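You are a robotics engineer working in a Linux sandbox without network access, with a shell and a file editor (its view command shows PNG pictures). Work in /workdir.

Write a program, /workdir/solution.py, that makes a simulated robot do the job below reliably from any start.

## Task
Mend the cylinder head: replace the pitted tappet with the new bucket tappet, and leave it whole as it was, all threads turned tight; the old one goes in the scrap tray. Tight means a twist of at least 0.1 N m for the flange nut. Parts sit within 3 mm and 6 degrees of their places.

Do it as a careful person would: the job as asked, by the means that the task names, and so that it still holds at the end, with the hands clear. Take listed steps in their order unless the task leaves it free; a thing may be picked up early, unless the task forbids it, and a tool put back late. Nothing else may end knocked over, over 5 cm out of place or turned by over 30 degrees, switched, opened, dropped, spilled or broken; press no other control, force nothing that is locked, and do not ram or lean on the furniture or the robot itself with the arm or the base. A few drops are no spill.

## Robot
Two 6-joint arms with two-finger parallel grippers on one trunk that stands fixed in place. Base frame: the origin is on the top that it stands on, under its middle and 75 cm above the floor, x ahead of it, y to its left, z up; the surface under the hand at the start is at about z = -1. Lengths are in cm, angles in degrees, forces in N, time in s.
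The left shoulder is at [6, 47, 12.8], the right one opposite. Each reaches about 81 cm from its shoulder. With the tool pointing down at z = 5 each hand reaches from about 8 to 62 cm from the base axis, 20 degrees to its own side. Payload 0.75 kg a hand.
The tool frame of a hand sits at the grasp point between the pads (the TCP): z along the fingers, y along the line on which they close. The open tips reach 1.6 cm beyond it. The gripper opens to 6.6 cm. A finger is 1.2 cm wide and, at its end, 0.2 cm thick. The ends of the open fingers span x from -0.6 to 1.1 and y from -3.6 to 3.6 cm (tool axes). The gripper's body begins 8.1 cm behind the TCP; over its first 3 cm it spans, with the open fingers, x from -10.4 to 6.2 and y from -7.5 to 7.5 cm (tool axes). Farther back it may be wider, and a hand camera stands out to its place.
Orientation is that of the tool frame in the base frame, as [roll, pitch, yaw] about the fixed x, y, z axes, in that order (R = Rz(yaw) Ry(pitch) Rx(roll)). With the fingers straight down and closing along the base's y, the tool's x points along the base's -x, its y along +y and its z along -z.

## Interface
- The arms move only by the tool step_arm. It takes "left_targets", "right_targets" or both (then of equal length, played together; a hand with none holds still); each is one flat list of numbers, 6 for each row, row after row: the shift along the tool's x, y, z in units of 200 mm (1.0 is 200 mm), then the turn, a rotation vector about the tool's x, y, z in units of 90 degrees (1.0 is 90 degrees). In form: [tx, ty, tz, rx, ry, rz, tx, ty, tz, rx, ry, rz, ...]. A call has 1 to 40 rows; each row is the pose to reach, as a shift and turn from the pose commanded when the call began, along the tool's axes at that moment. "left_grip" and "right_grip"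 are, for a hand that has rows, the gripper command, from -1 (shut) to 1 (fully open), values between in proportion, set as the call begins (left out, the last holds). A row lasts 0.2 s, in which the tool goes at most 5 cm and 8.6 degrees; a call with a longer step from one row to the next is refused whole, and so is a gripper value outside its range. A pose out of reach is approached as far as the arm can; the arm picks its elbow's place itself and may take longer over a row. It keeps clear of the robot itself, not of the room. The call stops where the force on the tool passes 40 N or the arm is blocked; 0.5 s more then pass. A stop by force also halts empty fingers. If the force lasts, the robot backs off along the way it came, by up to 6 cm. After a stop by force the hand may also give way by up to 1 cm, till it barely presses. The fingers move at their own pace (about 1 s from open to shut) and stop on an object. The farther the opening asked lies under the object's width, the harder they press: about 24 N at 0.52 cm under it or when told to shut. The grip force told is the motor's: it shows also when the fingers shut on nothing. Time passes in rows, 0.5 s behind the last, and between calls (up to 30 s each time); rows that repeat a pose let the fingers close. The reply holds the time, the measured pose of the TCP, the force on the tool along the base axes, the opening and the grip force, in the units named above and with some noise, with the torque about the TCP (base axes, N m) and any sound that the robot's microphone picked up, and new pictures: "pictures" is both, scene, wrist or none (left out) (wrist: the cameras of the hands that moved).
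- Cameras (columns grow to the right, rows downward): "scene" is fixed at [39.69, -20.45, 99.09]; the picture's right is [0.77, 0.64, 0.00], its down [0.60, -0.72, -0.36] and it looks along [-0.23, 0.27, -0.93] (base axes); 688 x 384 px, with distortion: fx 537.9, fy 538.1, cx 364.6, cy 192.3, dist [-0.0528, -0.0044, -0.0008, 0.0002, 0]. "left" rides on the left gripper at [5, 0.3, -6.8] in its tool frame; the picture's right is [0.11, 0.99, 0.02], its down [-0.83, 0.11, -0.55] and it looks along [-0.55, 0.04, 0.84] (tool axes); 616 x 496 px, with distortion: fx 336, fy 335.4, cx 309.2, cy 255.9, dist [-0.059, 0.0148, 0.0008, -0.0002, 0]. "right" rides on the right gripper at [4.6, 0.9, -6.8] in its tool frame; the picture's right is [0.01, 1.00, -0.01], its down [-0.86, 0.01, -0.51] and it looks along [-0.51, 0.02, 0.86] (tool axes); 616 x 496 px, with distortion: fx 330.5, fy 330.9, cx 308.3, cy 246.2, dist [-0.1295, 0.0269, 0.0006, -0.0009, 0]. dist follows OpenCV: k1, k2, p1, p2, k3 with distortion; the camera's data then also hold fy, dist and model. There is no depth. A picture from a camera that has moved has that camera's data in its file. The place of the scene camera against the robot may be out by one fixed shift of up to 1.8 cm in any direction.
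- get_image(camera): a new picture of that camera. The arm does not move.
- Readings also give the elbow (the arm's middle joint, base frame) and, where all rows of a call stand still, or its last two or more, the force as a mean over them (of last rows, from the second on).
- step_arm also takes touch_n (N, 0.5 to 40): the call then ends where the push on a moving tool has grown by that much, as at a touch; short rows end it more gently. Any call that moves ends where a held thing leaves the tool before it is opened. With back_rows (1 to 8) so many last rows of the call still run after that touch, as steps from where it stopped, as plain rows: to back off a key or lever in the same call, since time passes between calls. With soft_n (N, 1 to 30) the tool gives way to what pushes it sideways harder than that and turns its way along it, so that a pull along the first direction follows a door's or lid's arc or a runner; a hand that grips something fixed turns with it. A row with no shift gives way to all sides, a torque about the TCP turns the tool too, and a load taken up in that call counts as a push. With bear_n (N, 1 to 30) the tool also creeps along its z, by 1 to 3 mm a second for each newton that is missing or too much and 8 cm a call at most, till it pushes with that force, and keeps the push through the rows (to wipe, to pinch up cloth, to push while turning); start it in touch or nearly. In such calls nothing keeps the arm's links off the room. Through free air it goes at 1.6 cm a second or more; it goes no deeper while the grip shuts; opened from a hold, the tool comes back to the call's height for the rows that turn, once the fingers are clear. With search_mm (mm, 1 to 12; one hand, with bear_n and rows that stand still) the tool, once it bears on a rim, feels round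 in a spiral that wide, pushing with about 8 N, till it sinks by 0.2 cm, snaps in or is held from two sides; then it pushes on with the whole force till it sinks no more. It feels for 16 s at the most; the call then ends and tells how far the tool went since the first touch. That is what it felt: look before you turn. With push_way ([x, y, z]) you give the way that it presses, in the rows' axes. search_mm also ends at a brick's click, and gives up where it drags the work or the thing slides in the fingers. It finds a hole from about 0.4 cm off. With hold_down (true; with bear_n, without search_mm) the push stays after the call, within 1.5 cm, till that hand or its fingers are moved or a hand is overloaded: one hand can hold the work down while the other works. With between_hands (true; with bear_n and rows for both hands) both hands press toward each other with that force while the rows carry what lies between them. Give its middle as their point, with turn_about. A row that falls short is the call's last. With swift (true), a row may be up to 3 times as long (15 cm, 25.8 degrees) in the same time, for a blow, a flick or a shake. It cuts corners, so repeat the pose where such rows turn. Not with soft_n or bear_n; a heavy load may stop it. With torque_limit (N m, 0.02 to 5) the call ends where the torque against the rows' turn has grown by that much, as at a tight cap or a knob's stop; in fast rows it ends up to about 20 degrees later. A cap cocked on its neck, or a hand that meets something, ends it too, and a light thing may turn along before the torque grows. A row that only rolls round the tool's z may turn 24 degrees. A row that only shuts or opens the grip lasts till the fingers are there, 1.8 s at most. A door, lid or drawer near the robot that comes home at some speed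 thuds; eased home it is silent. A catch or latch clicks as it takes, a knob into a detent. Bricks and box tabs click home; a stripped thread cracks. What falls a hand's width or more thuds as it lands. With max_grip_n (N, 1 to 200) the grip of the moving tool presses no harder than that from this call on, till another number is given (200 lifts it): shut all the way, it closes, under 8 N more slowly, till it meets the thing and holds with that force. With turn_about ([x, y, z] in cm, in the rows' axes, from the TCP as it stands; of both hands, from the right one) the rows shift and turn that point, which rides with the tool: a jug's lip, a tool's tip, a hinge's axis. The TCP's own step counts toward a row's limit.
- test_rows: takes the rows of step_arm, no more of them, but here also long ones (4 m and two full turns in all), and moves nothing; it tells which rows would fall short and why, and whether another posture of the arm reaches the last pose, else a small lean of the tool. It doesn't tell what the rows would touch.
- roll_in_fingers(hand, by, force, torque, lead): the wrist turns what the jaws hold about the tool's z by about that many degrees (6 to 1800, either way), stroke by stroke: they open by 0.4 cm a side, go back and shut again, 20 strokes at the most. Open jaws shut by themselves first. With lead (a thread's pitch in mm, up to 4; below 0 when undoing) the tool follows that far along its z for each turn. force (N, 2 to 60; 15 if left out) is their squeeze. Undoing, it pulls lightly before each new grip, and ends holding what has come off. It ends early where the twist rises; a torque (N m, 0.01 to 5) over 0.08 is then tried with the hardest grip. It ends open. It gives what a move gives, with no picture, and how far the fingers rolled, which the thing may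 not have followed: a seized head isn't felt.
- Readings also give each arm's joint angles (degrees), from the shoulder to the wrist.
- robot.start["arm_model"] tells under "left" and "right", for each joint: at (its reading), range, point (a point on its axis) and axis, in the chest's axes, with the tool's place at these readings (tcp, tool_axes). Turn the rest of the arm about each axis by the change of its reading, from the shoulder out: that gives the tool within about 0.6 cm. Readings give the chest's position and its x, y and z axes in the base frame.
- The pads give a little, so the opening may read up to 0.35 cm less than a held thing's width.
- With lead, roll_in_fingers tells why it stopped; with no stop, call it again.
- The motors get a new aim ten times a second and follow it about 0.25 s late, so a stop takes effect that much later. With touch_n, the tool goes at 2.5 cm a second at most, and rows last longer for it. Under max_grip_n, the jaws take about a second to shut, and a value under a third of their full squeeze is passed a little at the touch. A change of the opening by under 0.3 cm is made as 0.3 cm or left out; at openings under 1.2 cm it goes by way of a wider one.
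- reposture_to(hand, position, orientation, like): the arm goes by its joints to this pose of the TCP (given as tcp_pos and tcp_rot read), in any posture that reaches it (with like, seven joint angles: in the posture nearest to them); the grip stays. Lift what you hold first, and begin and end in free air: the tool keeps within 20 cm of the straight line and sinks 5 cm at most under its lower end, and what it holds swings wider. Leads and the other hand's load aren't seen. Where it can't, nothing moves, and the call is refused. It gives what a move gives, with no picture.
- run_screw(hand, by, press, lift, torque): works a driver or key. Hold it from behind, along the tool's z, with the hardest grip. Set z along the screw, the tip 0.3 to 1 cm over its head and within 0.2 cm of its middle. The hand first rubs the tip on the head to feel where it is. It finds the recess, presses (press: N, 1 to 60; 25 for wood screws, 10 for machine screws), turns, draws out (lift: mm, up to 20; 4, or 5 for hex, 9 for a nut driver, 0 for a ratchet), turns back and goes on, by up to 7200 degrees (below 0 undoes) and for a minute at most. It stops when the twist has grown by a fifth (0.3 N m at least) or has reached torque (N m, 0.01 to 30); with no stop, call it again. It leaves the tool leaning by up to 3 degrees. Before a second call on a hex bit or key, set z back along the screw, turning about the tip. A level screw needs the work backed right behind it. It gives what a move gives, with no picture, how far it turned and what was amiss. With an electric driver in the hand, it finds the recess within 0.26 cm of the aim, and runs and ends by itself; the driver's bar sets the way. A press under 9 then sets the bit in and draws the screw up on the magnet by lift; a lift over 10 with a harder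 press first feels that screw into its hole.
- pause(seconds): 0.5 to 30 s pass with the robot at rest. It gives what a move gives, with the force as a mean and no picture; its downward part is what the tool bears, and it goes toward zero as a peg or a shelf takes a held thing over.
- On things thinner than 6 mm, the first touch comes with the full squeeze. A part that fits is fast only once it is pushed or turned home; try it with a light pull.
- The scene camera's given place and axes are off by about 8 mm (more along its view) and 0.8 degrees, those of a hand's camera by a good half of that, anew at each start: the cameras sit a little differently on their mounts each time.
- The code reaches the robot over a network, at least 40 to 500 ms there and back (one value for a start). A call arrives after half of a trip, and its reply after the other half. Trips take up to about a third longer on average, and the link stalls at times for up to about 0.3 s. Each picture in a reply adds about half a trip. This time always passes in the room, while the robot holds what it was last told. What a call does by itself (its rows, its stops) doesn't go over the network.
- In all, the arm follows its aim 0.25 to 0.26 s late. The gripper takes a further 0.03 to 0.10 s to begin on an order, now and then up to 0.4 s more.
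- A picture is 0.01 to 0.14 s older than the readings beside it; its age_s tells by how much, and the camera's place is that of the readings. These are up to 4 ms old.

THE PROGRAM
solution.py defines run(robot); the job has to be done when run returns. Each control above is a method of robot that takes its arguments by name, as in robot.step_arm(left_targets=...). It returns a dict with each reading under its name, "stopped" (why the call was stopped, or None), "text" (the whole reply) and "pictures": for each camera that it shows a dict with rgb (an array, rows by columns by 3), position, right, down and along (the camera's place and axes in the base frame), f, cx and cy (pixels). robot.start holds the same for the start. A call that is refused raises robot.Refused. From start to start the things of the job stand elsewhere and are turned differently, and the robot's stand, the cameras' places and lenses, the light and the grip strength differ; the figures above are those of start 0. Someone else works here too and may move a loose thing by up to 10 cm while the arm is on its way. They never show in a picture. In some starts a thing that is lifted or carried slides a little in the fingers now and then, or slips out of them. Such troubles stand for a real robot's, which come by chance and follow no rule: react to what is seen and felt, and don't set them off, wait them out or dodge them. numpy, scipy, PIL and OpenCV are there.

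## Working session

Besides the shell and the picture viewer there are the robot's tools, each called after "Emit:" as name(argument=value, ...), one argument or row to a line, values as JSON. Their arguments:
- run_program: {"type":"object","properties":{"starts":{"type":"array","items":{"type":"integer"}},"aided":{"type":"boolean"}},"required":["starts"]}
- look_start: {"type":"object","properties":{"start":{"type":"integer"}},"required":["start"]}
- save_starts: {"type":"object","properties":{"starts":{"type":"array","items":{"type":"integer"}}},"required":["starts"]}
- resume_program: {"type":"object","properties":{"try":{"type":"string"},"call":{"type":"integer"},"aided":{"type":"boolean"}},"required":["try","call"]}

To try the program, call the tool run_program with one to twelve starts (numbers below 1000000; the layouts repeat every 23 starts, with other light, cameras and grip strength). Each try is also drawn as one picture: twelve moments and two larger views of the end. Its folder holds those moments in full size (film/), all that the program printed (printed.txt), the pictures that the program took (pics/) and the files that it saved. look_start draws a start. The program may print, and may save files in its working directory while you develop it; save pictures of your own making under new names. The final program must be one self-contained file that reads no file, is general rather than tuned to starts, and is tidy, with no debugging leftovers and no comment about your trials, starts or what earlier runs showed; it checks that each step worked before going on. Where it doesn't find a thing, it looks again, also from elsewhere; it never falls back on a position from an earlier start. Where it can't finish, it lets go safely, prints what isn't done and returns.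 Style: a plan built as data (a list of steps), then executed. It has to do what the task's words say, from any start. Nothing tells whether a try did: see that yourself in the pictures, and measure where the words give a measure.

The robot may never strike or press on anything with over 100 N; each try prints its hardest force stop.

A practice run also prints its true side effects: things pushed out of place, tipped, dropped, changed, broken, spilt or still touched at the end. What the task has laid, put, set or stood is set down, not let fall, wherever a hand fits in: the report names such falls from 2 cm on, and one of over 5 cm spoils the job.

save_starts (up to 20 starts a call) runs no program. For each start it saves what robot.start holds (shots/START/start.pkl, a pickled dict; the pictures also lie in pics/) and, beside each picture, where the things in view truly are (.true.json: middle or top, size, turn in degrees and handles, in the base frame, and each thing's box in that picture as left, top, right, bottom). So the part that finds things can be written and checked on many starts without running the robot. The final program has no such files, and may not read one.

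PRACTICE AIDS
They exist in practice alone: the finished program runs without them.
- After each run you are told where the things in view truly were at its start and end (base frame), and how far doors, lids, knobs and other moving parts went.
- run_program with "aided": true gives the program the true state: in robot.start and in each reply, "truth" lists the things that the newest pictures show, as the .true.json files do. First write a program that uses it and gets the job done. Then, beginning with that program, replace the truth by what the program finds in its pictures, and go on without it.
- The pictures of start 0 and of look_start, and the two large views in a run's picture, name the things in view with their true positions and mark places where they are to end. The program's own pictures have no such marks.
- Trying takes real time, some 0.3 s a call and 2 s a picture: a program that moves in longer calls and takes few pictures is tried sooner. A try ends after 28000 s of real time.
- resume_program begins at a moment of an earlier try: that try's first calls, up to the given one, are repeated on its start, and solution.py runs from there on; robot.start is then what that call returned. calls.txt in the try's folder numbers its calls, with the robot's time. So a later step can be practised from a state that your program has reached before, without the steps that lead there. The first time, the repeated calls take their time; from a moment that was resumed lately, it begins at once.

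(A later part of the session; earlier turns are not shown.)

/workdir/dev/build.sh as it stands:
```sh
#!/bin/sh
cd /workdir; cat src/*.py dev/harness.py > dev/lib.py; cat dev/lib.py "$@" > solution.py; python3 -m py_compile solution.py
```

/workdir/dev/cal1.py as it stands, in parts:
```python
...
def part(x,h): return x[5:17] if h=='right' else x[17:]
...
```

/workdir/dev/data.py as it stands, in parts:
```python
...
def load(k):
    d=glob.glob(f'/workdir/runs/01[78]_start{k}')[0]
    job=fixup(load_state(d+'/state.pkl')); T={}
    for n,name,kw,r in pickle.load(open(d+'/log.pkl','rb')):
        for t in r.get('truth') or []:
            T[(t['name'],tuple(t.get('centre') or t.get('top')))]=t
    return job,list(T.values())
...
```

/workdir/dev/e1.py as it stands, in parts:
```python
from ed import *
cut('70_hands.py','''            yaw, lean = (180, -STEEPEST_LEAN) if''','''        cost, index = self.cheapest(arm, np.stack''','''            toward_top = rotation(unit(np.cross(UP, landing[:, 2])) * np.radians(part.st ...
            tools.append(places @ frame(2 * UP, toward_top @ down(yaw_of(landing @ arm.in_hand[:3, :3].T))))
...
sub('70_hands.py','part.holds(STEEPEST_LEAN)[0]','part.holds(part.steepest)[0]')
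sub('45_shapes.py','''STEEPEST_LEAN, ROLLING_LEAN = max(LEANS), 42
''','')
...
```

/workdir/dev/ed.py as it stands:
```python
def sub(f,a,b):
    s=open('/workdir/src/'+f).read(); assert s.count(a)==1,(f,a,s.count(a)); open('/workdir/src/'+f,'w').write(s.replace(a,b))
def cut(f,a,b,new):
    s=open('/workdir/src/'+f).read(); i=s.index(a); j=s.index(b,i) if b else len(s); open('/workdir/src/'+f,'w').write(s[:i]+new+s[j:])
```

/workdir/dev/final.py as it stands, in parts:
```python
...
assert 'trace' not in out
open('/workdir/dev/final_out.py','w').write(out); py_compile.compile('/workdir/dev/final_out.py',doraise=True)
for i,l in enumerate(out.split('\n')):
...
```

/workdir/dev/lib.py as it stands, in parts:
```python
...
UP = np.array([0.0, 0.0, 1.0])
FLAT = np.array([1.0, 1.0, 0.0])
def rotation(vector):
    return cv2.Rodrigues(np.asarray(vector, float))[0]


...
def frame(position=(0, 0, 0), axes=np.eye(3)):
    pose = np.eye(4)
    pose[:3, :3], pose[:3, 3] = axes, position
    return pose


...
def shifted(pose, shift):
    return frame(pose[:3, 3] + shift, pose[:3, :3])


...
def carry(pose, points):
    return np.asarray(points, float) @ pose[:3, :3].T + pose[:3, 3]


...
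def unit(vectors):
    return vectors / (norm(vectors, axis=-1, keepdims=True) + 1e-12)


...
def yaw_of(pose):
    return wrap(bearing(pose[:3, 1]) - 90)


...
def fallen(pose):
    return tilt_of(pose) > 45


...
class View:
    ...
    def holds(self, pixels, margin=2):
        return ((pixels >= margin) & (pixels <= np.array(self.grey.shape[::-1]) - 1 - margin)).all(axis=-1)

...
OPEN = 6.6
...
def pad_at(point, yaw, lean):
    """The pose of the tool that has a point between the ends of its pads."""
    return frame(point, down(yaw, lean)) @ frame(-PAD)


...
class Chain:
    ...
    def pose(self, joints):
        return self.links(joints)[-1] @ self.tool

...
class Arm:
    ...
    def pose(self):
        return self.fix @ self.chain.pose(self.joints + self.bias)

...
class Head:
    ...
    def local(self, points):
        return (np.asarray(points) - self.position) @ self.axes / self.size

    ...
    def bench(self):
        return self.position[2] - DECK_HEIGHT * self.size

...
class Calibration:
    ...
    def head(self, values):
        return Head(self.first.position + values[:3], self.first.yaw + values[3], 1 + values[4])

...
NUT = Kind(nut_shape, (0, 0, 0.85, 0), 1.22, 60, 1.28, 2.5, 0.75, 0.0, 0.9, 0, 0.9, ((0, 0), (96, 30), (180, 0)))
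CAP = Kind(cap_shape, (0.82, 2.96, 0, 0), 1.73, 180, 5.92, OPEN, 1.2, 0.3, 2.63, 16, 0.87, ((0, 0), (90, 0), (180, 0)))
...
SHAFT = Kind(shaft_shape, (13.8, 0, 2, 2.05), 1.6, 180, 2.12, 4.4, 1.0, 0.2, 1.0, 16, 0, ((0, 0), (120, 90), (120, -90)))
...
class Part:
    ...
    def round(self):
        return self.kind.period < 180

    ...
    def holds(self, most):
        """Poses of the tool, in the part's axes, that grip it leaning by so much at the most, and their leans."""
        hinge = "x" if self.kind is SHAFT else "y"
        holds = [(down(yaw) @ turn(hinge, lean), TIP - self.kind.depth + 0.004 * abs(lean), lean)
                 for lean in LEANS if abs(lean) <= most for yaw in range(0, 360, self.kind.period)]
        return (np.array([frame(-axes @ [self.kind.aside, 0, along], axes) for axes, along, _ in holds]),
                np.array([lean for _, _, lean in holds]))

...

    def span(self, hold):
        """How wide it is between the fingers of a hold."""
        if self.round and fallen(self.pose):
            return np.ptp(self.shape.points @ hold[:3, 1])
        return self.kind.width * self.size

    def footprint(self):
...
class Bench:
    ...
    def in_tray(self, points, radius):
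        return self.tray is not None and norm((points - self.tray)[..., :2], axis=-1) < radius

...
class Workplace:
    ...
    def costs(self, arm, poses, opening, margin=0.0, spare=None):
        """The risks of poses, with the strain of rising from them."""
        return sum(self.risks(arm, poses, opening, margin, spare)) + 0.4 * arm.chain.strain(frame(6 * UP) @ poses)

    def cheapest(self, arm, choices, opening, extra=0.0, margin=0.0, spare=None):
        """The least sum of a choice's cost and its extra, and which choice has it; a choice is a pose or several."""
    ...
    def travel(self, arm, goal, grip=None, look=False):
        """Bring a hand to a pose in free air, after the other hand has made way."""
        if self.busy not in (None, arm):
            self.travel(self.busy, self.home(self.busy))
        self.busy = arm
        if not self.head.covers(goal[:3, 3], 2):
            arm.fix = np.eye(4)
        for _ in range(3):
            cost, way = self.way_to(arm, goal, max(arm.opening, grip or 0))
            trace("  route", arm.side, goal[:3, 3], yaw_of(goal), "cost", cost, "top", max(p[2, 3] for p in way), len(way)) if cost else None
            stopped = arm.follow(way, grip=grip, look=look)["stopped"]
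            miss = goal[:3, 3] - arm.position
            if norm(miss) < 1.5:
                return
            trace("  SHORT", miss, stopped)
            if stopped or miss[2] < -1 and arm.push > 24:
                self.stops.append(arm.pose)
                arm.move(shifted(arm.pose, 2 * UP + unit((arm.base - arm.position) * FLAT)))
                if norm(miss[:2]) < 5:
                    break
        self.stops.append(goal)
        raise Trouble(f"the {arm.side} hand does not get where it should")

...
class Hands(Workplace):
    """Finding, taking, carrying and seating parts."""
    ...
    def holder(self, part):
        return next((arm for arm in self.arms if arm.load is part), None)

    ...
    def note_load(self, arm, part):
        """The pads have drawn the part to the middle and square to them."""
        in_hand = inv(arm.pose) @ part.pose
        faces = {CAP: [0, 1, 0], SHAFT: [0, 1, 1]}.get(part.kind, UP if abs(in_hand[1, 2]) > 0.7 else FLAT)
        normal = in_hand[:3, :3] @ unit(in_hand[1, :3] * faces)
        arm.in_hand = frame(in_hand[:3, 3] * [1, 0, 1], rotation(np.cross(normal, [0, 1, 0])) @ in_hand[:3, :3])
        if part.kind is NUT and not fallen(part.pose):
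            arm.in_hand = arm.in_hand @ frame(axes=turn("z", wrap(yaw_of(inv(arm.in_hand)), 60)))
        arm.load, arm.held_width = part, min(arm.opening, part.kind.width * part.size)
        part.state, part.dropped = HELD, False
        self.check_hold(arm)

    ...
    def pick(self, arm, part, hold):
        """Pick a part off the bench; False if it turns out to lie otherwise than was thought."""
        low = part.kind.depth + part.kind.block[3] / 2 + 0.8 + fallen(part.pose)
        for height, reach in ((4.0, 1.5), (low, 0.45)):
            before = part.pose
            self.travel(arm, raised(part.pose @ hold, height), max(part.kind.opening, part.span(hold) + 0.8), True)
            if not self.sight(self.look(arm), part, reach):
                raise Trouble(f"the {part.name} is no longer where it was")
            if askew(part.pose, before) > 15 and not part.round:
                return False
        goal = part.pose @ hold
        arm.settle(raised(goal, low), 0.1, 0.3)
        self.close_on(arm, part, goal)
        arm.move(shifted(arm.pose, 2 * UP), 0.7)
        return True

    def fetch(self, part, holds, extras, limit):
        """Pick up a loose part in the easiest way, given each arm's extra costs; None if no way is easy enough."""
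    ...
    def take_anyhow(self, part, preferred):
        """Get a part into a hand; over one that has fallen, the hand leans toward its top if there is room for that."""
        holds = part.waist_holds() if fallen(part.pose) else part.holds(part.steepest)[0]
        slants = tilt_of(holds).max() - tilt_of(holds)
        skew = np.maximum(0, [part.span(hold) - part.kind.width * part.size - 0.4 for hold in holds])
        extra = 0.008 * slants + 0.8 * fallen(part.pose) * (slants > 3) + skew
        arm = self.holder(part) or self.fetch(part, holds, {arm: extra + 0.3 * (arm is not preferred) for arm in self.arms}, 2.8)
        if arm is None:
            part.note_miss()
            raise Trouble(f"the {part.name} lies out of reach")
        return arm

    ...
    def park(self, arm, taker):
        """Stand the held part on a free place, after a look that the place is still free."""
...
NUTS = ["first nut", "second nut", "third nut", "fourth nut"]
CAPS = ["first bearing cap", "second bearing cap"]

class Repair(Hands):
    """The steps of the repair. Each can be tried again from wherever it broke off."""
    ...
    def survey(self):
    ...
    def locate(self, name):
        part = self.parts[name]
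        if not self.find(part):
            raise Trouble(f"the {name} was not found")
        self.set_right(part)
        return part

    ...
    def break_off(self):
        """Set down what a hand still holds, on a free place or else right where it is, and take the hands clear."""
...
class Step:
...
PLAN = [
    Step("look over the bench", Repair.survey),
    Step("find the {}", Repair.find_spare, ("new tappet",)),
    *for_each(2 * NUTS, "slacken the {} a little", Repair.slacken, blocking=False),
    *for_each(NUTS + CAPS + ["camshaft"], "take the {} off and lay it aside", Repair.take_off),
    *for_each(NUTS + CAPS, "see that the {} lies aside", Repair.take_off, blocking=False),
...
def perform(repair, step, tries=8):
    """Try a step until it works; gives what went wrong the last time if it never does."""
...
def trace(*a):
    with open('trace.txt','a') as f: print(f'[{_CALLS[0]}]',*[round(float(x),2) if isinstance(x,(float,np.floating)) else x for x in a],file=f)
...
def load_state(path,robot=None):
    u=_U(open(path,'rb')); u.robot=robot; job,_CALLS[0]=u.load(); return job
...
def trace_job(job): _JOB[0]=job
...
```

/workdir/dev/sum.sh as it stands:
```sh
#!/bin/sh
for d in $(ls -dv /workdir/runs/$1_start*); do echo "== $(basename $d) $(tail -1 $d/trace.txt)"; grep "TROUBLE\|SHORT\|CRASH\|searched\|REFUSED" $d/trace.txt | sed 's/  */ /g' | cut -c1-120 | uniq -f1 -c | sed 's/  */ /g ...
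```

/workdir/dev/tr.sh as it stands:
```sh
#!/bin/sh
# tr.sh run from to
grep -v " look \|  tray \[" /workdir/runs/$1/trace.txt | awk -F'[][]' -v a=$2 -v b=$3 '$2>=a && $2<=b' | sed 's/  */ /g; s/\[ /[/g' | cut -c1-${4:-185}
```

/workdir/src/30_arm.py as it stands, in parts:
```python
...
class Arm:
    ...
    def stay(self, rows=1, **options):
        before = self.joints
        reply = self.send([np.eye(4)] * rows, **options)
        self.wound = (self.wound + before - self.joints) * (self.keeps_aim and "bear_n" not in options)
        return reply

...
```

```bash
cd /workdir && cat dev/data.py; cat > /tmp/e.py <<'EOF'
import sys; sys.path.insert(0,'dev')
from ed import *
sub('45_shapes.py','''    def span(self, hold):
        """How wide it is between the fingers of a hold."""
        if self.round and fallen(self.pose):
            return np.ptp(self.shape.points @ hold[:3, 1])
        return self.kind.width * self.size
''','''    def cross_holds(self):
        """Poses of the tool, in a cap's axes, that grip it across, for where there is no room at its ends."""
        return inv(self.pose) @ [pad_at(carry(self.pose, self.waist + [0, along, 0]), yaw_of(self.pose) + yaw, lean)
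                                 for along in (0, -2.2, 2.2) for yaw in (-90, 90) for lean in range(-50, 51, 10)]

    def span(self, hold):
        """How wide it is between the fingers of a hold."""
        if self.kind is CAP or self.round and fallen(self.pose):
            return np.ptp(self.shape.points @ hold[:3, 1])
        return self.kind.width * self.size

    def opening(self, hold):
        return min(max(self.kind.opening, self.span(hold) + 0.8), self.span(hold) + 2.4, OPEN)
''')
f='70_hands.py'
sub(f,"max(part.kind.opening, part.span(hold) + 0.8), True)","part.opening(hold), True)")
sub(f,'''        for _ in range(3):
            cost, index, arm = min(((*self.cheapest(arm, part.pose @ holds, part.kind.opening, extra, spare=part), arm)''','''        opening = min(map(part.opening, holds))
        for _ in range(3):
            cost, index, arm = min(((*self.cheapest(arm, part.pose @ holds, opening, extra, spare=part), arm)''')
cut(f,'''        faces = {CAP: [0, 1, 0]''','''        if part.kind is NUT and not fallen''','''        facing = np.abs(in_hand[1, :3]) > 0.7
        faces = [0, 1, 1] if part.kind is SHAFT else facing if part.kind is CAP or facing[2] else FLAT
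        normal = in_hand[:3, :3] @ unit(in_hand[1, :3] * faces)
        axes = rotation(np.cross(normal, [0, 1, 0])) @ in_hand[:3, :3]
        arm.in_hand = frame(carry(in_hand, part.waist) * [1, 0, 1], axes) @ frame(-part.waist)
''')
sub(f,'''        arm = self.holder(part) or self.fetch(part, holds, {arm: extra + 0.3 * (arm is not preferred) for arm in self.arms}, 2.8)
''','''        detours = {arm: 0.3 * (arm is not preferred) for arm in self.arms}
        arm = self.holder(part) or self.fetch(part, holds, {arm: extra + detours[arm] for arm in self.arms}, 2.8)
        if arm is None and part.kind is CAP:
            arm = self.fetch(part, part.cross_holds(), detours, 2.8)
''')
EOF
python3 /tmp/e.py; sh dev/build.sh; cd dev; cat > /tmp/t.py <<'EOF'
import sys; sys.path.insert(0,'/workdir/dev')
from lib import *
job=load_state('/workdir/runs/028_start61/survey.pkl')
V=pickle.load(open('/workdir/runs/028_start61/views.pkl','rb'))
v=[v for v in V if v[0]==565][0]
for n,(p,s) in v[-1].items():
    if n in job.parts: job.parts[n].pose,job.parts[n].state=p,s
cap=job.parts['first bearing cap']; print(job.head.local(cap.position),yaw_of(cap.pose)-job.head.yaw)
H=cap.cross_holds()
for a in job.arms:
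    c=job.costs(a,cap.pose@H,cap.opening(H[0]),spare=cap); print(c.reshape(6,-1).round(1))
print(cap.span(H[0]),cap.span(cap.holds(0)[0][0]),cap.size*5.92)
EOF
cd /tmp && python3 t.py
```

```text
from draw import *
import glob, json
def fixup(job):
    for v in job.views:
        if v.arm: v.covered=finger_mask(v,v.arm.eye)
    return job
def load(k):
    d=glob.glob(f'/workdir/runs/01[78]_start{k}')[0]
    job=fixup(load_state(d+'/state.pkl')); T={}
    for n,name,kw,r in pickle.load(open(d+'/log.pkl','rb')):
        for t in r.get('truth') or []:
            T[(t['name'],tuple(t.get('centre') or t.get('top')))]=t
    return job,list(T.values())
def picture(path):
    j=json.load(open(path[:-4]+'.json')); j['rgb']=cv2.imread(path)[...,::-1]; return j
def old_views():
    d='/workdir/runs/015_start0'; job=fixup(load_state(d+'/state_275.pkl'))
    L=[l for l in pickle.load(open(d+'/log.pkl','rb')) if l[2].get('pictures')]
    out={}
    for l,f in zip(L,sorted(glob.glob(d+'/pics/*.png'))):
        side='left' if 'left' in f else 'right'; arm=job.arms[side=='left']
        arm.take(dict(l[3],pictures={side:picture(f)})); v=job.look(arm); v.truth=l[3]['truth']; out[int(f.split('/')[-1][:3])]=v
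    return job,out
class Rec: pass
def run_views(d,calls=None):
    """job after survey, {call: view} with .truth,.load,.in_hand,.parts ; job.T maps truth to belief frame"""
    d='/workdir/runs/'+d; job=load_state(d+'/survey.pkl'); L=pickle.load(open(d+'/log.pkl','rb'))
    job.bench.__dict__.setdefault('tray',getattr(job,'tray',None)); job.__dict__.setdefault('stops',[]); lib._LOG[:]=L[:lib._CALLS[0]]; t,s=lib.trace,lib.save_state; lib.trace=lib.save_state=lambda *a:None; lib.trace_survey(job); lib.trace,lib.save_state=t,s
    job.T=lib._TRUE.get('T'); files=[f for f in sorted(glob.glob(d+'/pics/*.png'),key=lambda f:int(f.split('/')[-1].split('_')[0])) if not f.split('/')[-1].startswith('000')]
    F={l[0]:(f,l[3]) for l,f in zip([l for l in L if l[2].get('pictures')],files)}; out={}
    for c,side,pose,tool,op,eye,load,ih,parts in pickle.load(open(d+'/views.pkl','rb')):
        if calls is not None and not (calls(c,load,parts) if callable(calls) else c in calls): continue
        if c not in F: continue
        v=View(picture(F[c][0])); v.arm=job.arms[side=='left']; v.pose,v.tool,v.opening=pose,tool,op; v.covered=finger_mask(v,eye)
        v.truth,v.load,v.in_hand,v.parts,v.reply=F[c][1].get('truth'),load,ih,parts,F[c][1]; out[c]=v
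    return job,out
def pic_of(d,call):
    d='/workdir/runs/'+d; files=[f for f in sorted(glob.glob(d+'/pics/*.png'),key=lambda f:int(f.split('/')[-1].split('_')[0])) if not f.split('/')[-1].startswith('000')]
    C=[int(l.split()[0]) for l in open(d+'/raw.txt') if "'pictures'" in l]
    k=max(i for i,c in enumerate(C) if c<=call); return files[k],C[k]
def layout(k):
    lib.Job=Repair; job,T=load(k); job.parts={}; job.busy=None; job.stops=[]
    for v in job.views: v.head=None
    for a in job.arms: a.load=None; a.base=a.chain.points[1]; a.sign=np.sign(a.base[1])
    views=job.views; c,t=job.calibrate,lib.trace_survey
    job.calibrate=lambda arm:setattr(job,'views',views); lib.trace_survey=lambda j:None; job.survey(); lib.trace_survey=t
    return job,T
[-15.53  -0.36  -7.35] 50.22237712736266
[[ 85.   84.3  82.5  79.4  75.2  69.5  67.3  83.2  97.7 109.6 120.5]
 [111.2  97.2  84.1  69.4  71.1  77.6  82.7  86.8  89.4  91.4  91.1]
 [301.4 300.5 297.  290.1 280.5 268.4 254.3 238.8 222.6 206.2 202.5]
 [205.  219.  237.2 254.9 271.2 285.7 297.7 306.7 312.5 314.3 314. ]
 [  2.5   1.1   3.    6.1  10.   19.2  30.4  42.6  54.5  65.7  73.9]
 [ 65.8  55.9  44.8  33.1  22.   12.4   7.2  10.5   2.8   2.7   6. ]]
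[[622.4 499.  386.8 291.1 214.4 156.1 118.2 111.6 113.  117.8 125. ]
 [114.8 105.  100.   99.9 126.3 171.2 232.4 312.1 410.5 525.4 649.1]
 [726.7 625.8 532.7 451.8 385.1 332.1 290.8 258.7 233.  211.6 205.4]
 [206.8 223.6 247.6 275.9 310.8 354.8 410.4 479.4 561.8 655.4 756.2]
 [674.3 524.4 391.5 280.1 193.2 135.3 100.2  82.6  76.8  78.1  81. ]
 [ 72.2  68.2  68.3  76.4  97.6 137.7 203.5 301.5 412.  549.5 702.6]]
1.6368410036832999 5.937498169337481 5.937498169337481
```

```bash
cd /workdir && cat > dev/exp15.py <<'EOF'
# development only: slackening, cross holds on a cap, a tappet that falls into the tray
def _exp(robot):
    job=Repair(robot); trace_job(job)
    for step in PLAN[:12]+[PLAN[14]]:
        m=perform(job,step,4)
        if m: trace('GAVE UP',step,m); return
    cap=job.parts[CAPS[0]]
    def cross(job,pick):
        job.locate(cap.name)
        if not job.holder(cap):
            H=cap.cross_holds()[pick]; job.fetch(cap,H,{a:0 for a in job.arms},2.8)
        a=job.holder(cap)
        if a: job.park(a,a)
    for pick in([45,64,31,34],[44,65,32,33],[5,16]):
        trace('TEST',pick,perform(job,Step('cross {}',cross,(pick,)),3))
    trace('TEST',perform(job,Step('back {}',Repair.put_back,(CAPS[0],)),3))
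    sd=Hands.set_down; n=[0]
    def drop(self,arm,pose):
        if n[0]<2 and self.bench.in_tray(pose[:3,3],5):
            n[0]+=1; self.travel(arm,shifted(pose@inv(arm.in_hand),[1.5*n[0],1.0,7]))
            arm.stay(grip=arm.opening+.6); arm.stay(grip=0)
        return sd(self,arm,pose)
    Hands.set_down=drop
    trace('TEST',perform(job,Step('scrap {}',Repair.scrap,('new tappet',)),6))
    job.break_off()
_run=_exp
EOF
sh dev/build.sh dev/exp15.py
```

```text
(no output)
```

Emit:
run_program(
  starts=[68,24,58,60],
  aided=true,
)

```text
start 68: the program ran to its end; ended at 994 s after 366 calls; force stops 0; side effects: none; picture: runs/032_start68/film.png
truly, at the start (base frame, cm): bucket tappet middle [14.5, 2.4, 7.9], turned -97.0 degrees; bucket tappet middle [14.1, -1.1, 7.9], turned -97.0 degrees; bucket tappet middle [0.1, -23.9, 0.4], turned -27.0 degrees; bucket tappet middle [13.2, -9.3, 7.9], turned -97.0 degrees; bucket tappet middle [12.6, -13.9, 7.9], turned -97.0 degrees; camshaft middle [13.5, -6.0, 10.7], turned -97.0 degrees; cam bearing cap middle [13.8, -3.4, 11.5], turned -97.0 degrees; cam bearing cap middle [12.9, -11.6, 11.5], turned -97.0 degrees; flange nut middle [11.8, -3.2, 12.9], turned -97.0 degrees; flange nut middle [15.9, -3.7, 12.9], turned -97.0 degrees; flange nut middle [10.8, -11.4, 12.9], turned -97.0 degrees; flange nut middle [14.9, -11.9, 13.1], turned 146.0 degrees; pitted tappet middle [13.6, -5.8, 7.9], turned -97.0 degrees; scrap tray top [17.1, -31.8, -0.4], turned 61.0 degrees; red scrap tray middle [17.1, -31.8, 0.4], turned -119.0 degrees; shampoo bottle middle [35.6, 79.5, 4.6], turned -97.0 degrees
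truly, at the end (base frame, cm): bucket tappet middle [14.5, 2.4, 7.9], turned -97.0 degrees; bucket tappet middle [14.1, -1.1, 7.9], turned -97.0 degrees; bucket tappet middle [16.8, -31.0, 0.8], turned -135.0 degrees; bucket tappet middle [13.2, -9.3, 7.9], turned -97.0 degrees; bucket tappet middle [12.6, -13.9, 7.9], turned -97.0 degrees; camshaft middle [13.5, -6.0, 10.7], turned -97.0 degrees; cam bearing cap middle [13.9, -3.4, 11.5], turned 83.0 degrees; cam bearing cap middle [12.9, -11.6, 11.5], turned -97.0 degrees; flange nut middle [28.3, -33.2, -0.2], turned 20.0 degrees; flange nut middle [34.5, -33.0, -0.2], turned 18.0 degrees; flange nut middle [10.8, -11.4, 12.9], turned -42.0 degrees; flange nut middle [14.9, -11.9, 13.1], turned -159.0 degrees; pitted tappet middle [13.6, -5.8, 7.9], turned -97.0 degrees; scrap tray top [16.7, -31.4, -0.4], turned 63.0 degrees; red scrap tray middle [16.7, -31.4, 0.4], turned -117.0 degrees; camshaft rest middle [2.6, 26.4, 1.1], turned -95.0 degrees

start 24: the program ran to its end; ended at 850 s after 334 calls; force stops 0; side effects: none; picture: runs/032_start24/film.png
truly, at the start (base frame, cm): bucket tappet middle [16.7, 4.3, 9.0], turned -97.0 degrees; bucket tappet middle [16.3, 0.6, 9.0], turned -97.0 degrees; bucket tappet middle [15.3, -7.9, 9.0], turned -97.0 degrees; bucket tappet middle [14.7, -12.7, 9.0], turned -97.0 degrees; bucket tappet middle [16.8, -25.3, 1.2], turned 155.0 degrees; camshaft middle [15.7, -4.5, 12.0], turned -97.0 degrees; cam bearing cap middle [16.0, -1.8, 12.7], turned -97.0 degrees; cam bearing cap middle [15.0, -10.3, 12.7], turned -97.0 degrees; flange nut middle [13.9, -1.5, 14.3], turned 148.0 degrees; flange nut middle [18.1, -2.0, 14.5], turned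 -166.0 degrees; flange nut middle [12.8, -10.1, 14.3], turned -97.0 degrees; flange nut middle [17.1, -10.6, 14.3], turned -97.0 degrees; scrap tray top [0.7, -25.6, 0.3], turned 59.0 degrees; cylinder head leaflet middle [43.4, -3.5, 13.2], turned -95.0 degrees; camshaft rest middle [7.3, 28.7, 2.1], turned -97.0 degrees; polish bottle middle [30.6, 81.8, 6.0], turned -97.0 degrees
truly, at the end (base frame, cm): bucket tappet middle [16.7, 4.3, 9.0], turned -97.0 degrees; bucket tappet middle [16.3, 0.6, 9.0], turned -97.0 degrees; bucket tappet middle [15.3, -7.9, 9.0], turned -97.0 degrees; bucket tappet middle [14.7, -12.7, 9.0], turned -97.0 degrees; bucket tappet middle [1.1, -25.4, 1.6], turned 92.0 degrees; camshaft middle [15.7, -4.5, 12.0], turned -97.0 degrees; cam bearing cap middle [16.0, -1.8, 12.7], turned -97.0 degrees; cam bearing cap middle [15.0, -10.3, 12.7], turned -97.0 degrees; flange nut middle [22.2, -29.2, 0.6], turned -98.0 degrees; flange nut middle [26.1, -33.2, 0.6], turned -169.0 degrees; flange nut middle [12.8, -10.1, 14.3], turned -45.0 degrees; flange nut middle [17.1, -10.6, 14.3], turned -42.0 degrees; scrap tray top [0.8, -25.6, 0.3], turned 59.0 degrees; camshaft rest middle [7.3, 28.7, 2.1], turned -97.0 degrees; red scrap tray middle [0.8, -25.6, 1.1], turned -121.0 degrees; cylinder head leaflet middle [43.5, -3.4, 13.2], turned -95.0 degrees

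start 58: the program ran to its end; ended at 928 s after 341 calls; force stops 0; side effects: none; picture: runs/032_start58/film.png
truly, at the start (base frame, cm): bucket tappet middle [14.8, -7.3, 9.0], turned 102.0 degrees; bucket tappet middle [13.8, -2.5, 9.0], turned 102.0 degrees; bucket tappet middle [13.0, 1.2, 9.0], turned 102.0 degrees; bucket tappet middle [24.2, 0.3, 1.0], turned 62.0 degrees; bucket tappet middle [11.1, 9.8, 9.0], turned 102.0 degrees; camshaft middle [13.7, -2.2, 12.0], turned 102.0 degrees; cam bearing cap middle [14.3, -4.9, 12.8], turned 102.0 degrees; cam bearing cap middle [12.5, 3.7, 12.8], turned 102.0 degrees; flange nut middle [16.4, -4.4, 14.4], turned -3.0 degrees; flange nut middle [12.1, -5.4, 14.3], turned -133.0 degrees; flange nut middle [14.6, 4.1, 14.4], turned -14.0 degrees; flange nut middle [10.3, 3.2, 14.3], turned 102.0 degrees; pitted tappet middle [11.9, 6.1, 9.0], turned 102.0 degrees; scrap tray top [6.3, 27.1, 0.1], turned -98.0 degrees; camshaft rest middle [33.2, -30.7, 1.7], turned 68.0 degrees; red scrap tray middle [6.3, 27.1, 1.0], turned 82.0 degrees
truly, at the end (base frame, cm): bucket tappet middle [15.6, -11.0, 9.0], turned 102.0 degrees; bucket tappet middle [14.8, -7.3, 9.0], turned 102.0 degrees; bucket tappet middle [13.8, -2.5, 9.0], turned 102.0 degrees; bucket tappet middle [13.0, 1.2, 9.0], turned 102.0 degrees; bucket tappet middle [5.5, 26.9, 1.4], turned 86.0 degrees; bucket tappet middle [11.1, 9.8, 9.0], turned 102.0 degrees; camshaft middle [13.7, -2.2, 12.0], turned 102.0 degrees; cam bearing cap middle [14.3, -4.9, 12.8], turned 102.0 degrees; cam bearing cap middle [12.5, 3.7, 12.8], turned 102.0 degrees; flange nut middle [4.0, -18.9, 0.4], turned 111.0 degrees; flange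 nut middle [0.0, -14.8, 0.4], turned 132.0 degrees; flange nut middle [14.6, 4.1, 14.4], turned 42.0 degrees; flange nut middle [10.3, 3.2, 14.3], turned 158.0 degrees; pitted tappet middle [11.9, 6.1, 9.0], turned 102.0 degrees; scrap tray top [6.3, 27.0, 0.1], turned -98.0 degrees; camshaft rest middle [33.2, -30.7, 1.7], turned 68.0 degrees

start 60: the program ran to its end; ended at 874 s after 318 calls; force stops 0; side effects: none; picture: runs/032_start60/film.png
truly, at the start (base frame, cm): bucket tappet middle [14.5, 4.6, 9.1], turned -90.0 degrees; bucket tappet middle [14.5, 0.9, 9.1], turned -90.0 degrees; bucket tappet middle [4.4, -26.4, 1.2], turned -151.0 degrees; bucket tappet middle [14.5, -7.8, 9.1], turned -90.0 degrees; bucket tappet middle [14.4, -12.8, 9.1], turned -90.0 degrees; camshaft middle [14.5, -4.4, 12.1], turned -90.0 degrees; cam bearing cap middle [14.5, -1.6, 12.9], turned -90.0 degrees; cam bearing cap middle [14.4, -10.3, 12.9], turned -90.0 degrees; flange nut middle [12.3, -1.6, 14.4], turned -90.0 degrees; flange nut middle [16.7, -1.6, 14.5], turned 116.0 degrees; flange nut middle [12.3, -10.3, 14.5], turned 109.0 degrees; flange nut middle [16.6, -10.3, 14.4], turned -90.0 degrees; scrap tray top [15.1, -28.6, 0.3], turned -13.0 degrees; red scrap tray middle [15.1, -28.6, 1.2], turned 167.0 degrees; cylinder head leaflet middle [34.9, -5.6, 14.0], turned -90.0 degrees
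truly, at the end (base frame, cm): bucket tappet middle [14.5, 4.6, 9.1], turned -90.0 degrees; bucket tappet middle [14.5, 0.9, 9.1], turned -90.0 degrees; bucket tappet middle [16.0, -29.3, 1.8], turned 140.0 degrees; bucket tappet middle [14.5, -7.8, 9.1], turned -90.0 degrees; bucket tappet middle [14.4, -12.8, 9.1], turned -90.0 degrees; camshaft middle [14.5, -4.4, 12.1], turned -90.0 degrees; cam bearing cap middle [14.5, -1.6, 12.9], turned -91.0 degrees; cam bearing cap middle [14.4, -10.3, 12.9], turned -90.0 degrees; flange nut middle [0.3, -21.2, 0.6], turned -154.0 degrees; flange nut middle [26.4, -39.2, 0.6], turned -129.0 degrees; flange nut middle [12.3, -10.3, 14.5], turned 164.0 degrees; flange nut middle [16.6, -10.3, 14.4], turned -35.0 degrees; scrap tray top [15.2, -28.4, 0.3], turned -13.0 degrees; red scrap tray middle [15.2, -28.4, 1.2], turned 167.0 degrees; camshaft rest middle [1.7, 28.8, 2.0], turned -37.0 degrees; cylinder head leaflet middle [34.9, -5.6, 14.0], turned -90.0 degrees
```

```bash
cd /workdir && sh dev/sum.sh 032 12; grep -h "TEST" runs/032_start*/trace.txt; sh dev/tr.sh 032_start68 29 215 150 | grep "STEP\|stroke True\|lift"; sh dev/tr.sh 032_start68 215 366 170 | grep "TEST\|fetch\|hold\|sight\|verdict\|TROU"
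```

```text
== 032_start24 [334] END cpu 108.56
 2 [301] TROUBLE the new tappet slipped out of the fingers
== 032_start58 [341] END cpu 103.16
 3 [291] TROUBLE the new tappet slipped out of the fingers
 1 [320] SHORT [-0.38 0.23 -2.01] None
 1 [321] SHORT [-0.35 0.22 -2. ] None
 1 [322] SHORT [-0.35 0.21 -2. ] None
 1 [322] TROUBLE the left hand does not get where it should
== 032_start60 [318] END cpu 73.4
 2 [283] TROUBLE the new tappet slipped out of the fingers
== 032_start68 [366] END cpu 103.09
 1 [258] TROUBLE the first bearing cap slipped out of the fingers
 3 [316] TROUBLE the new tappet slipped out of the fingers
[240] TEST [45, 64, 31, 34] None
[259] TEST [44, 65, 32, 33] None
[274] TEST [5, 16] None
[291] TEST None
[332] TEST None
[233] TEST [45, 64, 31, 34] None
[249] TEST [44, 65, 32, 33] None
[261] TEST [5, 16] None
[275] TEST None
[340] TEST None
[223] TEST [45, 64, 31, 34] None
[241] TEST [44, 65, 32, 33] None
[257] TEST [5, 16] None
[274] TEST None
[317] TEST None
[222] TEST [45, 64, 31, 34] None
[240] TEST [44, 65, 32, 33] None
[252] TEST [5, 16] None
[306] TEST None
[365] TEST None
[29] STEP find the new tappet
[31] STEP slacken the first nut a little
[37] stroke True [0.08 0.07 0.17] rise 0.01 turned 27.67 open 1.15 T -0.03 
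[40] STEP slacken the second nut a little
[46] stroke True [0.08 0.06 -0.14] rise 0.01 turned 27.41 open 1.15 T -0.07 
[49] STEP slacken the third nut a little
[54] stroke True [0.07 0.02 0.09] rise 0.01 turned 27.35 open 1.15 T -0.09 
[57] STEP slacken the fourth nut a little
[64] stroke True [0.02 0.08 0.03] rise 0.08 turned 27.5 open 1.15 T -0.17 
[67] STEP slacken the first nut a little
[73] stroke True [0.07 0.07 0.02] rise 0.01 turned 27.5 open 1.15 T -0.1 
[76] STEP slacken the second nut a little
[82] stroke True [0.01 0.1 -0.13] rise 0.01 turned 26.93 open 1.15 T -0.13 
[85] STEP slacken the third nut a little
[90] stroke True [-0.01 0.06 -0.24] rise 0.01 turned 27.41 open 1.15 T -0.12 
[93] STEP slacken the fourth nut a little
[99] stroke True [0.13 0.11 0.1 ] rise 0.05 turned 27.47 open 1.15 T -0.09 
[102] STEP take the first nut off and lay it aside
[108] stroke True [0.07 0.15 0.06] rise 0.02 turned 59.23 open 1.15 T -0.12 
[142] lift test 0.45 0.39 0.65 -6.7
[143] lift test 0.9 0.8 0.65 -6.5
[144] lift test 1.35 1.28 0.65 -7.6
[151] STEP take the second nut off and lay it aside
[156] stroke True [0.16 0.17 -0.21] rise 0.02 turned 59.0 open 1.15 T -0.13 
[189] lift test 0.45 0.23 0.65 -5.9
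[190] lift test 0.9 0.99 0.65 -6.3
[191] lift test 1.35 1.31 0.65 -6.7
[198] STEP take the first bearing cap off and lay it aside
[210] STEP cross [45, 64, 31, 34]
[216] hold first bearing cap at [32.09 -39.04 6.32] tilt 5.6 ERR [0.16 0.05 -0.09] 1 ttilt 5 score 0.85 slid [-0.02 -0. 0.03] [-0.02 0.46 0.09]
[222] sight first bearing cap at [31.92 -38.84 0.39] tilt 0.0 ERR [0.25 0.04 -0.11] 0 ttilt 0 score 0.87 moved [0.01 0.04 0.32]
[222] TEST [45, 64, 31, 34] None
[222] fetch first bearing cap right cost 1.17 yaw 173.65 lean 50.0
[224] sight first bearing cap at [31.97 -38.83 0.38] tilt 0.0 ERR [-0.24 -0.06 -0.07] 1 ttilt 0 score 0.87 moved [0.04 0.01 -0.01]
[225] sight first bearing cap at [32.04 -38.82 0.42] tilt 0.0 ERR [-0.23 -0.07 -0.15] 0 ttilt 0 score 0.81 moved [0.07 0.01 0.05]
[227] hold first bearing cap at [32.13 -38.87 0.44] tilt 0.5 ERR [-0.12 -0.04 -0.31] 0 ttilt 0 score 0.79 slid [0.05 -0.03 -0.08] [1.06 -0.18 0.33]
[229] hold first bearing cap at [33.75 -40.89 7.14] tilt 15.1 ERR [-0.24 0.2 -0.18] 1 ttilt 15 score 0.67 slid [-0.07 0.09 0.1 ] [-0.12 0.39 -2.17]
[240] verdict first bearing cap at [33.91 -40.9 0.43] tilt 0.0 ERR [0.18 0.08 -0.33] 1 ttilt 0 scores [(0, 58, 0.64), (0, 105, 0.83), (90, 43, 0.58), (90, 48, 0.61), (180
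[240] TEST [44, 65, 32, 33] None
[240] fetch first bearing cap right cost 0.0 yaw 112.05 lean 0.0
[241] sight first bearing cap at [34.03 -40.88 0.4 ] tilt 0.0 ERR [-0.07 0.12 -0.25] 1 ttilt 0 score 0.85 moved [0.12 0.02 -0.03]
[242] sight first bearing cap at [34.04 -40.87 0.4 ] tilt 0.0 ERR [-0.07 0.11 -0.25] 0 ttilt 0 score 0.82 moved [0.01 0. -0.01]
[244] hold first bearing cap at [33.97 -40.92 0.42] tilt 0.9 ERR [-0.01 0.1 -0.27] 0 ttilt 0 score 0.8 slid [0.01 0. -0.02] [-0.34 0.7 0.16]
[246] hold first bearing cap at [33.88 -40.95 6.13] tilt 0.4 ERR [-0.07 0.06 -0.18] 0 ttilt 1 score 0.82 slid [-0.01 0. 0.02] [-0.03 -0.4 -0.09]
[252] sight first bearing cap at [34.4 -40.97 0.36] tilt 0.0 ERR [-0.05 0.04 -0.22] 0 ttilt 0 score 0.85 moved [0.04 0.01 0.32]
[252] TEST [5, 16] None
[252] fetch first bearing cap right cost 0.0 yaw 21.9 lean 0.0
[253] sight first bearing cap at [34.37 -40.96 0.45] tilt 0.0 ERR [0.08 0.07 -0.3 ] 0 ttilt 0 score 0.76 moved [-0.03 0.01 0.09]
[254] sight first bearing cap at [34.39 -40.98 0.43] tilt 0.0 ERR [0.07 0.04 -0.28] 0 ttilt 0 score 0.74 moved [0.02 -0.02 -0.02]
[256] hold first bearing cap at [34.41 -40.97 0.4 ] tilt 1.1 ERR [0.04 0.04 -0.25] 0 ttilt 0 score 0.73 slid [-0.01 0.01 0.04] [0.63 -1.01 0.08]
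[258] TROUBLE the first bearing cap slipped out of the fingers
[261] verdict first bearing cap at [39.74 -39.28 0.46] tilt 180.0 scores [(0, -18, 0.33), (0, 51, 0.61), (90, 6, 0.43), (90, 15, 0.47), (180, -4, 0.38), (180, 60, 0.68)]
[261] fetch first bearing cap right cost 0.0 yaw 32.01 lean 147.0
[262] sight first bearing cap at [39.89 -39.24 0.53] tilt 180.0 score 0.85 moved [0.15 0.03 0.07]
[263] sight first bearing cap at [39.92 -39.22 0.52] tilt 180.0 score 0.89 moved [0.03 0.02 -0.01]
[266] hold first bearing cap at [39.92 -39.18 0.54] tilt 179.1 ERR [0.24 0.02 -0.31] -180 ttilt 180 score 0.84 slid [-0.02 0. -0.04] [-0.36 -0.86 -0.25]
[268] hold first bearing cap at [40.19 -38.99 6.82] tilt 110.8 ERR [-0.08 0.15 -0.28] -177 ttilt 111 score 0.62 slid [0.03 0.02 -0.02] [-1.54 0.31 -0.88]
[275] verdict first bearing cap at [39.97 -39.13 0.37] tilt 90.0 ERR [-0.04 0.11 -0.21] 1 ttilt 90 scores [(0, 0, 0.4), (0, 3, 0.41), (90, 85, 0.74), (90, 50, 0.64), (180
[275] fetch first bearing cap right cost 0.0 yaw 59.92 lean 57.0
[276] sight first bearing cap at [40. -39.19 0.37] tilt 90.0 ERR [0.16 0.04 -0.16] 0 ttilt 90 score 0.68 moved [0.04 -0.07 -0. ]
[277] sight first bearing cap at [40.02 -39.17 0.34] tilt 90.0 ERR [0.12 0.04 -0.15] 0 ttilt 90 score 0.78 moved [0.02 0.03 -0.02]
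[280] hold first bearing cap at [40. -39.12 0.43] tilt 88.5 ERR [0.1 -0. -0.27] -46 ttilt 90 score 0.79 slid [0.04 -0.02 -0.1 ] [-3.04 -1.54 -2.1 ]
[282] hold first bearing cap at [40.1 -38.96 6.76] tilt 20.0 ERR [-0.07 0.15 -0.21] -176 ttilt 22 score 0.61 slid [0.02 0.01 -0.02] [-0.47 0.03 -0.31]
[289] verdict first bearing cap at [39.89 -39.44 0.47] tilt 0.0 ERR [0.07 0.12 -0.35] -180 ttilt 0 scores [(0, 118, 0.89), (0, 118, 0.89), (90, 43, 0.58), (90, 52, 0.63),
[289] fetch first bearing cap right cost 0.0 yaw -120.33 lean 0.0
[290] sight first bearing cap at [39.95 -39.42 0.46] tilt 0.0 ERR [-0.1 -0.08 -0.31] -180 ttilt 0 score 0.8 moved [0.06 0.02 -0.01]
[291] sight first bearing cap at [39.96 -39.41 0.43] tilt 0.0 ERR [-0.09 -0.08 -0.28] 180 ttilt 0 score 0.81 moved [0.01 0.01 -0.03]
[293] hold first bearing cap at [40.01 -39.41 0.47] tilt 1.2 ERR [0.03 -0.08 -0.32] 180 ttilt 0 score 0.75 slid [0.04 -0. -0.04] [-0.47 -1.12 -0.11]
[296] hold first bearing cap home [0.03 0.01 3.86] tilt 0.9 ERR [0. 0.06 -0.06] -180 ttilt 1 score 0.72 slid [-0.01 -0.01 -0. ] [-0.22 0.74 -0.28]
[297] hold first bearing cap home [-0.05 0.02 3.34] tilt 0.6 ERR [0.01 0.03 -0.04] -180 ttilt 1 score 0.73 slid [-0.01 0. 0.01] [0.21 -0.13 0.13]
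[303] hold first bearing cap home [-0.1 0. -0.02] tilt 0.9 ERR [-0.05 0.05 0.02] -180 ttilt 0 score 0.56 slid [-0.03 0.01 -0.03] [0.57 -0.3 0.19]
[306] TEST None
[306] fetch new tappet right cost 0.0 yaw 61.02 lean 0.0
[307] sight new tappet at [-0.15 -23.69 0.53] tilt 0.0 ERR [-0.11 0.03 0.02] ttilt 0 score 0.67 moved [0.01 0.04 -0.01]
[308] sight new tappet at [-0.18 -23.67 0.54] tilt 0.0 ERR [-0.12 0.06 0.01] ttilt 0 score 0.68 moved [-0.02 0.02 0. ]
[311] hold new tappet at [-0.21 -23.67 0.53] tilt 0.2 ERR [-0.01 0.04 0.02] ttilt 0 score 0.65 slid [0.01 0.01 0.01] [0.07 0.15 -0.04]
[313] hold new tappet at [18.39 -31.26 15.81] tilt 9.6 ERR [0.08 0.26 -0.14] ttilt 10 score 0.75 slid [0.01 0.01 -0.02] [0.13 -0.36 -0.08]
[316] TROUBLE the new tappet slipped out of the fingers
[319] verdict new tappet at [17. -28.91 1.02] tilt 0.0 ERR [-0.03 -0.04 -0.06] ttilt 180 scores [(0, 90, 0.84), (90, 5, 0.43), (90, 6, 0.43)]
[319] fetch new tappet right cost 0.24 yaw 82.84 lean 0.0
[320] sight new tappet at [16.97 -28.99 1. ] tilt 0.0 ERR [0.05 0.06 -0.05] ttilt 180 score 0.78 moved [-0.03 -0.07 -0.02]
[321] sight new tappet at [16.95 -28.96 0.97] tilt 0.0 ERR [0.03 0.08 -0.03] ttilt 180 score 0.79 moved [-0.02 0.03 -0.02]
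[324] hold new tappet at [16.93 -28.96 0.96] tilt 0.6 ERR [0.02 0. -0.01] ttilt 180 score 0.8 slid [-0.01 0. 0.02] [0.53 0.57 0.21]
[326] hold new tappet at [18.05 -31.02 15.52] tilt 10.1 ERR [0.01 0.09 -0.07] ttilt 170 score 0.74 slid [-0.01 -0. 0.01] [0.07 -0.11 0.19]
[329] TROUBLE the new tappet slipped out of the fingers
[333] verdict new tappet at [19.89 -29.78 0.91] tilt 0.0 ERR [-0.14 -0.06 0.07] ttilt 180 scores [(0, 80, 0.85), (90, -18, 0.32), (90, -17, 0.32)]
[333] fetch new tappet right cost 0.2 yaw -18.57 lean 0.0
[335] sight new tappet at [19.95 -29.76 1.01] tilt 0.0 ERR [0.11 0.05 -0.06] ttilt 180 score 0.8 moved [0.06 0.02 0.1 ]
[336] sight new tappet at [19.94 -29.75 1.04] tilt 0.0 ERR [0.12 0.05 -0.09] ttilt 180 score 0.79 moved [-0.01 0.01 0.03]
[338] hold new tappet at [19.94 -29.79 1.01] tilt 0.4 ERR [0.11 0.01 -0.06] ttilt 180 score 0.74 slid [-0. 0.01 0.03] [-0.12 -0.34 0.02]
[340] TROUBLE the new tappet slipped out of the fingers
[343] verdict new tappet at [20.95 -36.53 0.82] tilt 90.0 ERR [10.33 -13.39 -5.29] ttilt 180 scores [(0, -41, 0.19), (90, 1, 0.4), (90, -1, 0.39)]
[350] verdict new tappet at [35.08 -21.62 0.76] tilt 90.0 ERR [-8.31 -20.65 11.8 ] ttilt 0 scores [(0, -45, 0.18), (90, -7, 0.36), (90, -6, 0.36)]
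[353] verdict new tappet at [3.52 -33.07 0.53] tilt 0.0 ERR [0.05 -0.1 0.01] ttilt 180 scores [(0, 77, 0.8), (90, -16, 0.31), (90, -18, 0.3)]
[353] fetch new tappet right cost 0.19 yaw 121.05 lean 24.0
[354] sight new tappet at [3.5 -33. 0.41] tilt 0.0 ERR [-0.22 -0.06 0.05] ttilt 180 score 0.74 moved [-0.02 0.08 -0.12]
[355] sight new tappet at [3.5 -33.01 0.36] tilt 0.0 ERR [-0.24 -0.05 0.1 ] ttilt 180 score 0.73 moved [-0. -0.01 -0.05]
[358] hold new tappet at [3.55 -32.93 0.36] tilt 1.1 ERR [-0.2 -0.08 0.12] ttilt 180 score 0.81 slid [-0.02 -0.03 -0.01] [0.48 -0.99 0.21]
[360] hold new tappet at [16.84 -29.25 15.92] tilt 13.3 ERR [-0.13 0.03 0.01] ttilt 166 score 0.74 slid [0.06 0.02 -0.12] [0.12 1.76 0.06]
[365] sight new tappet at [16.51 -30.78 0.87] tilt 0.0 ERR [-0.04 0.07 0.07] ttilt 180 score 0.85 moved [0.05 -0.02 -0.01]
[365] TEST None
```

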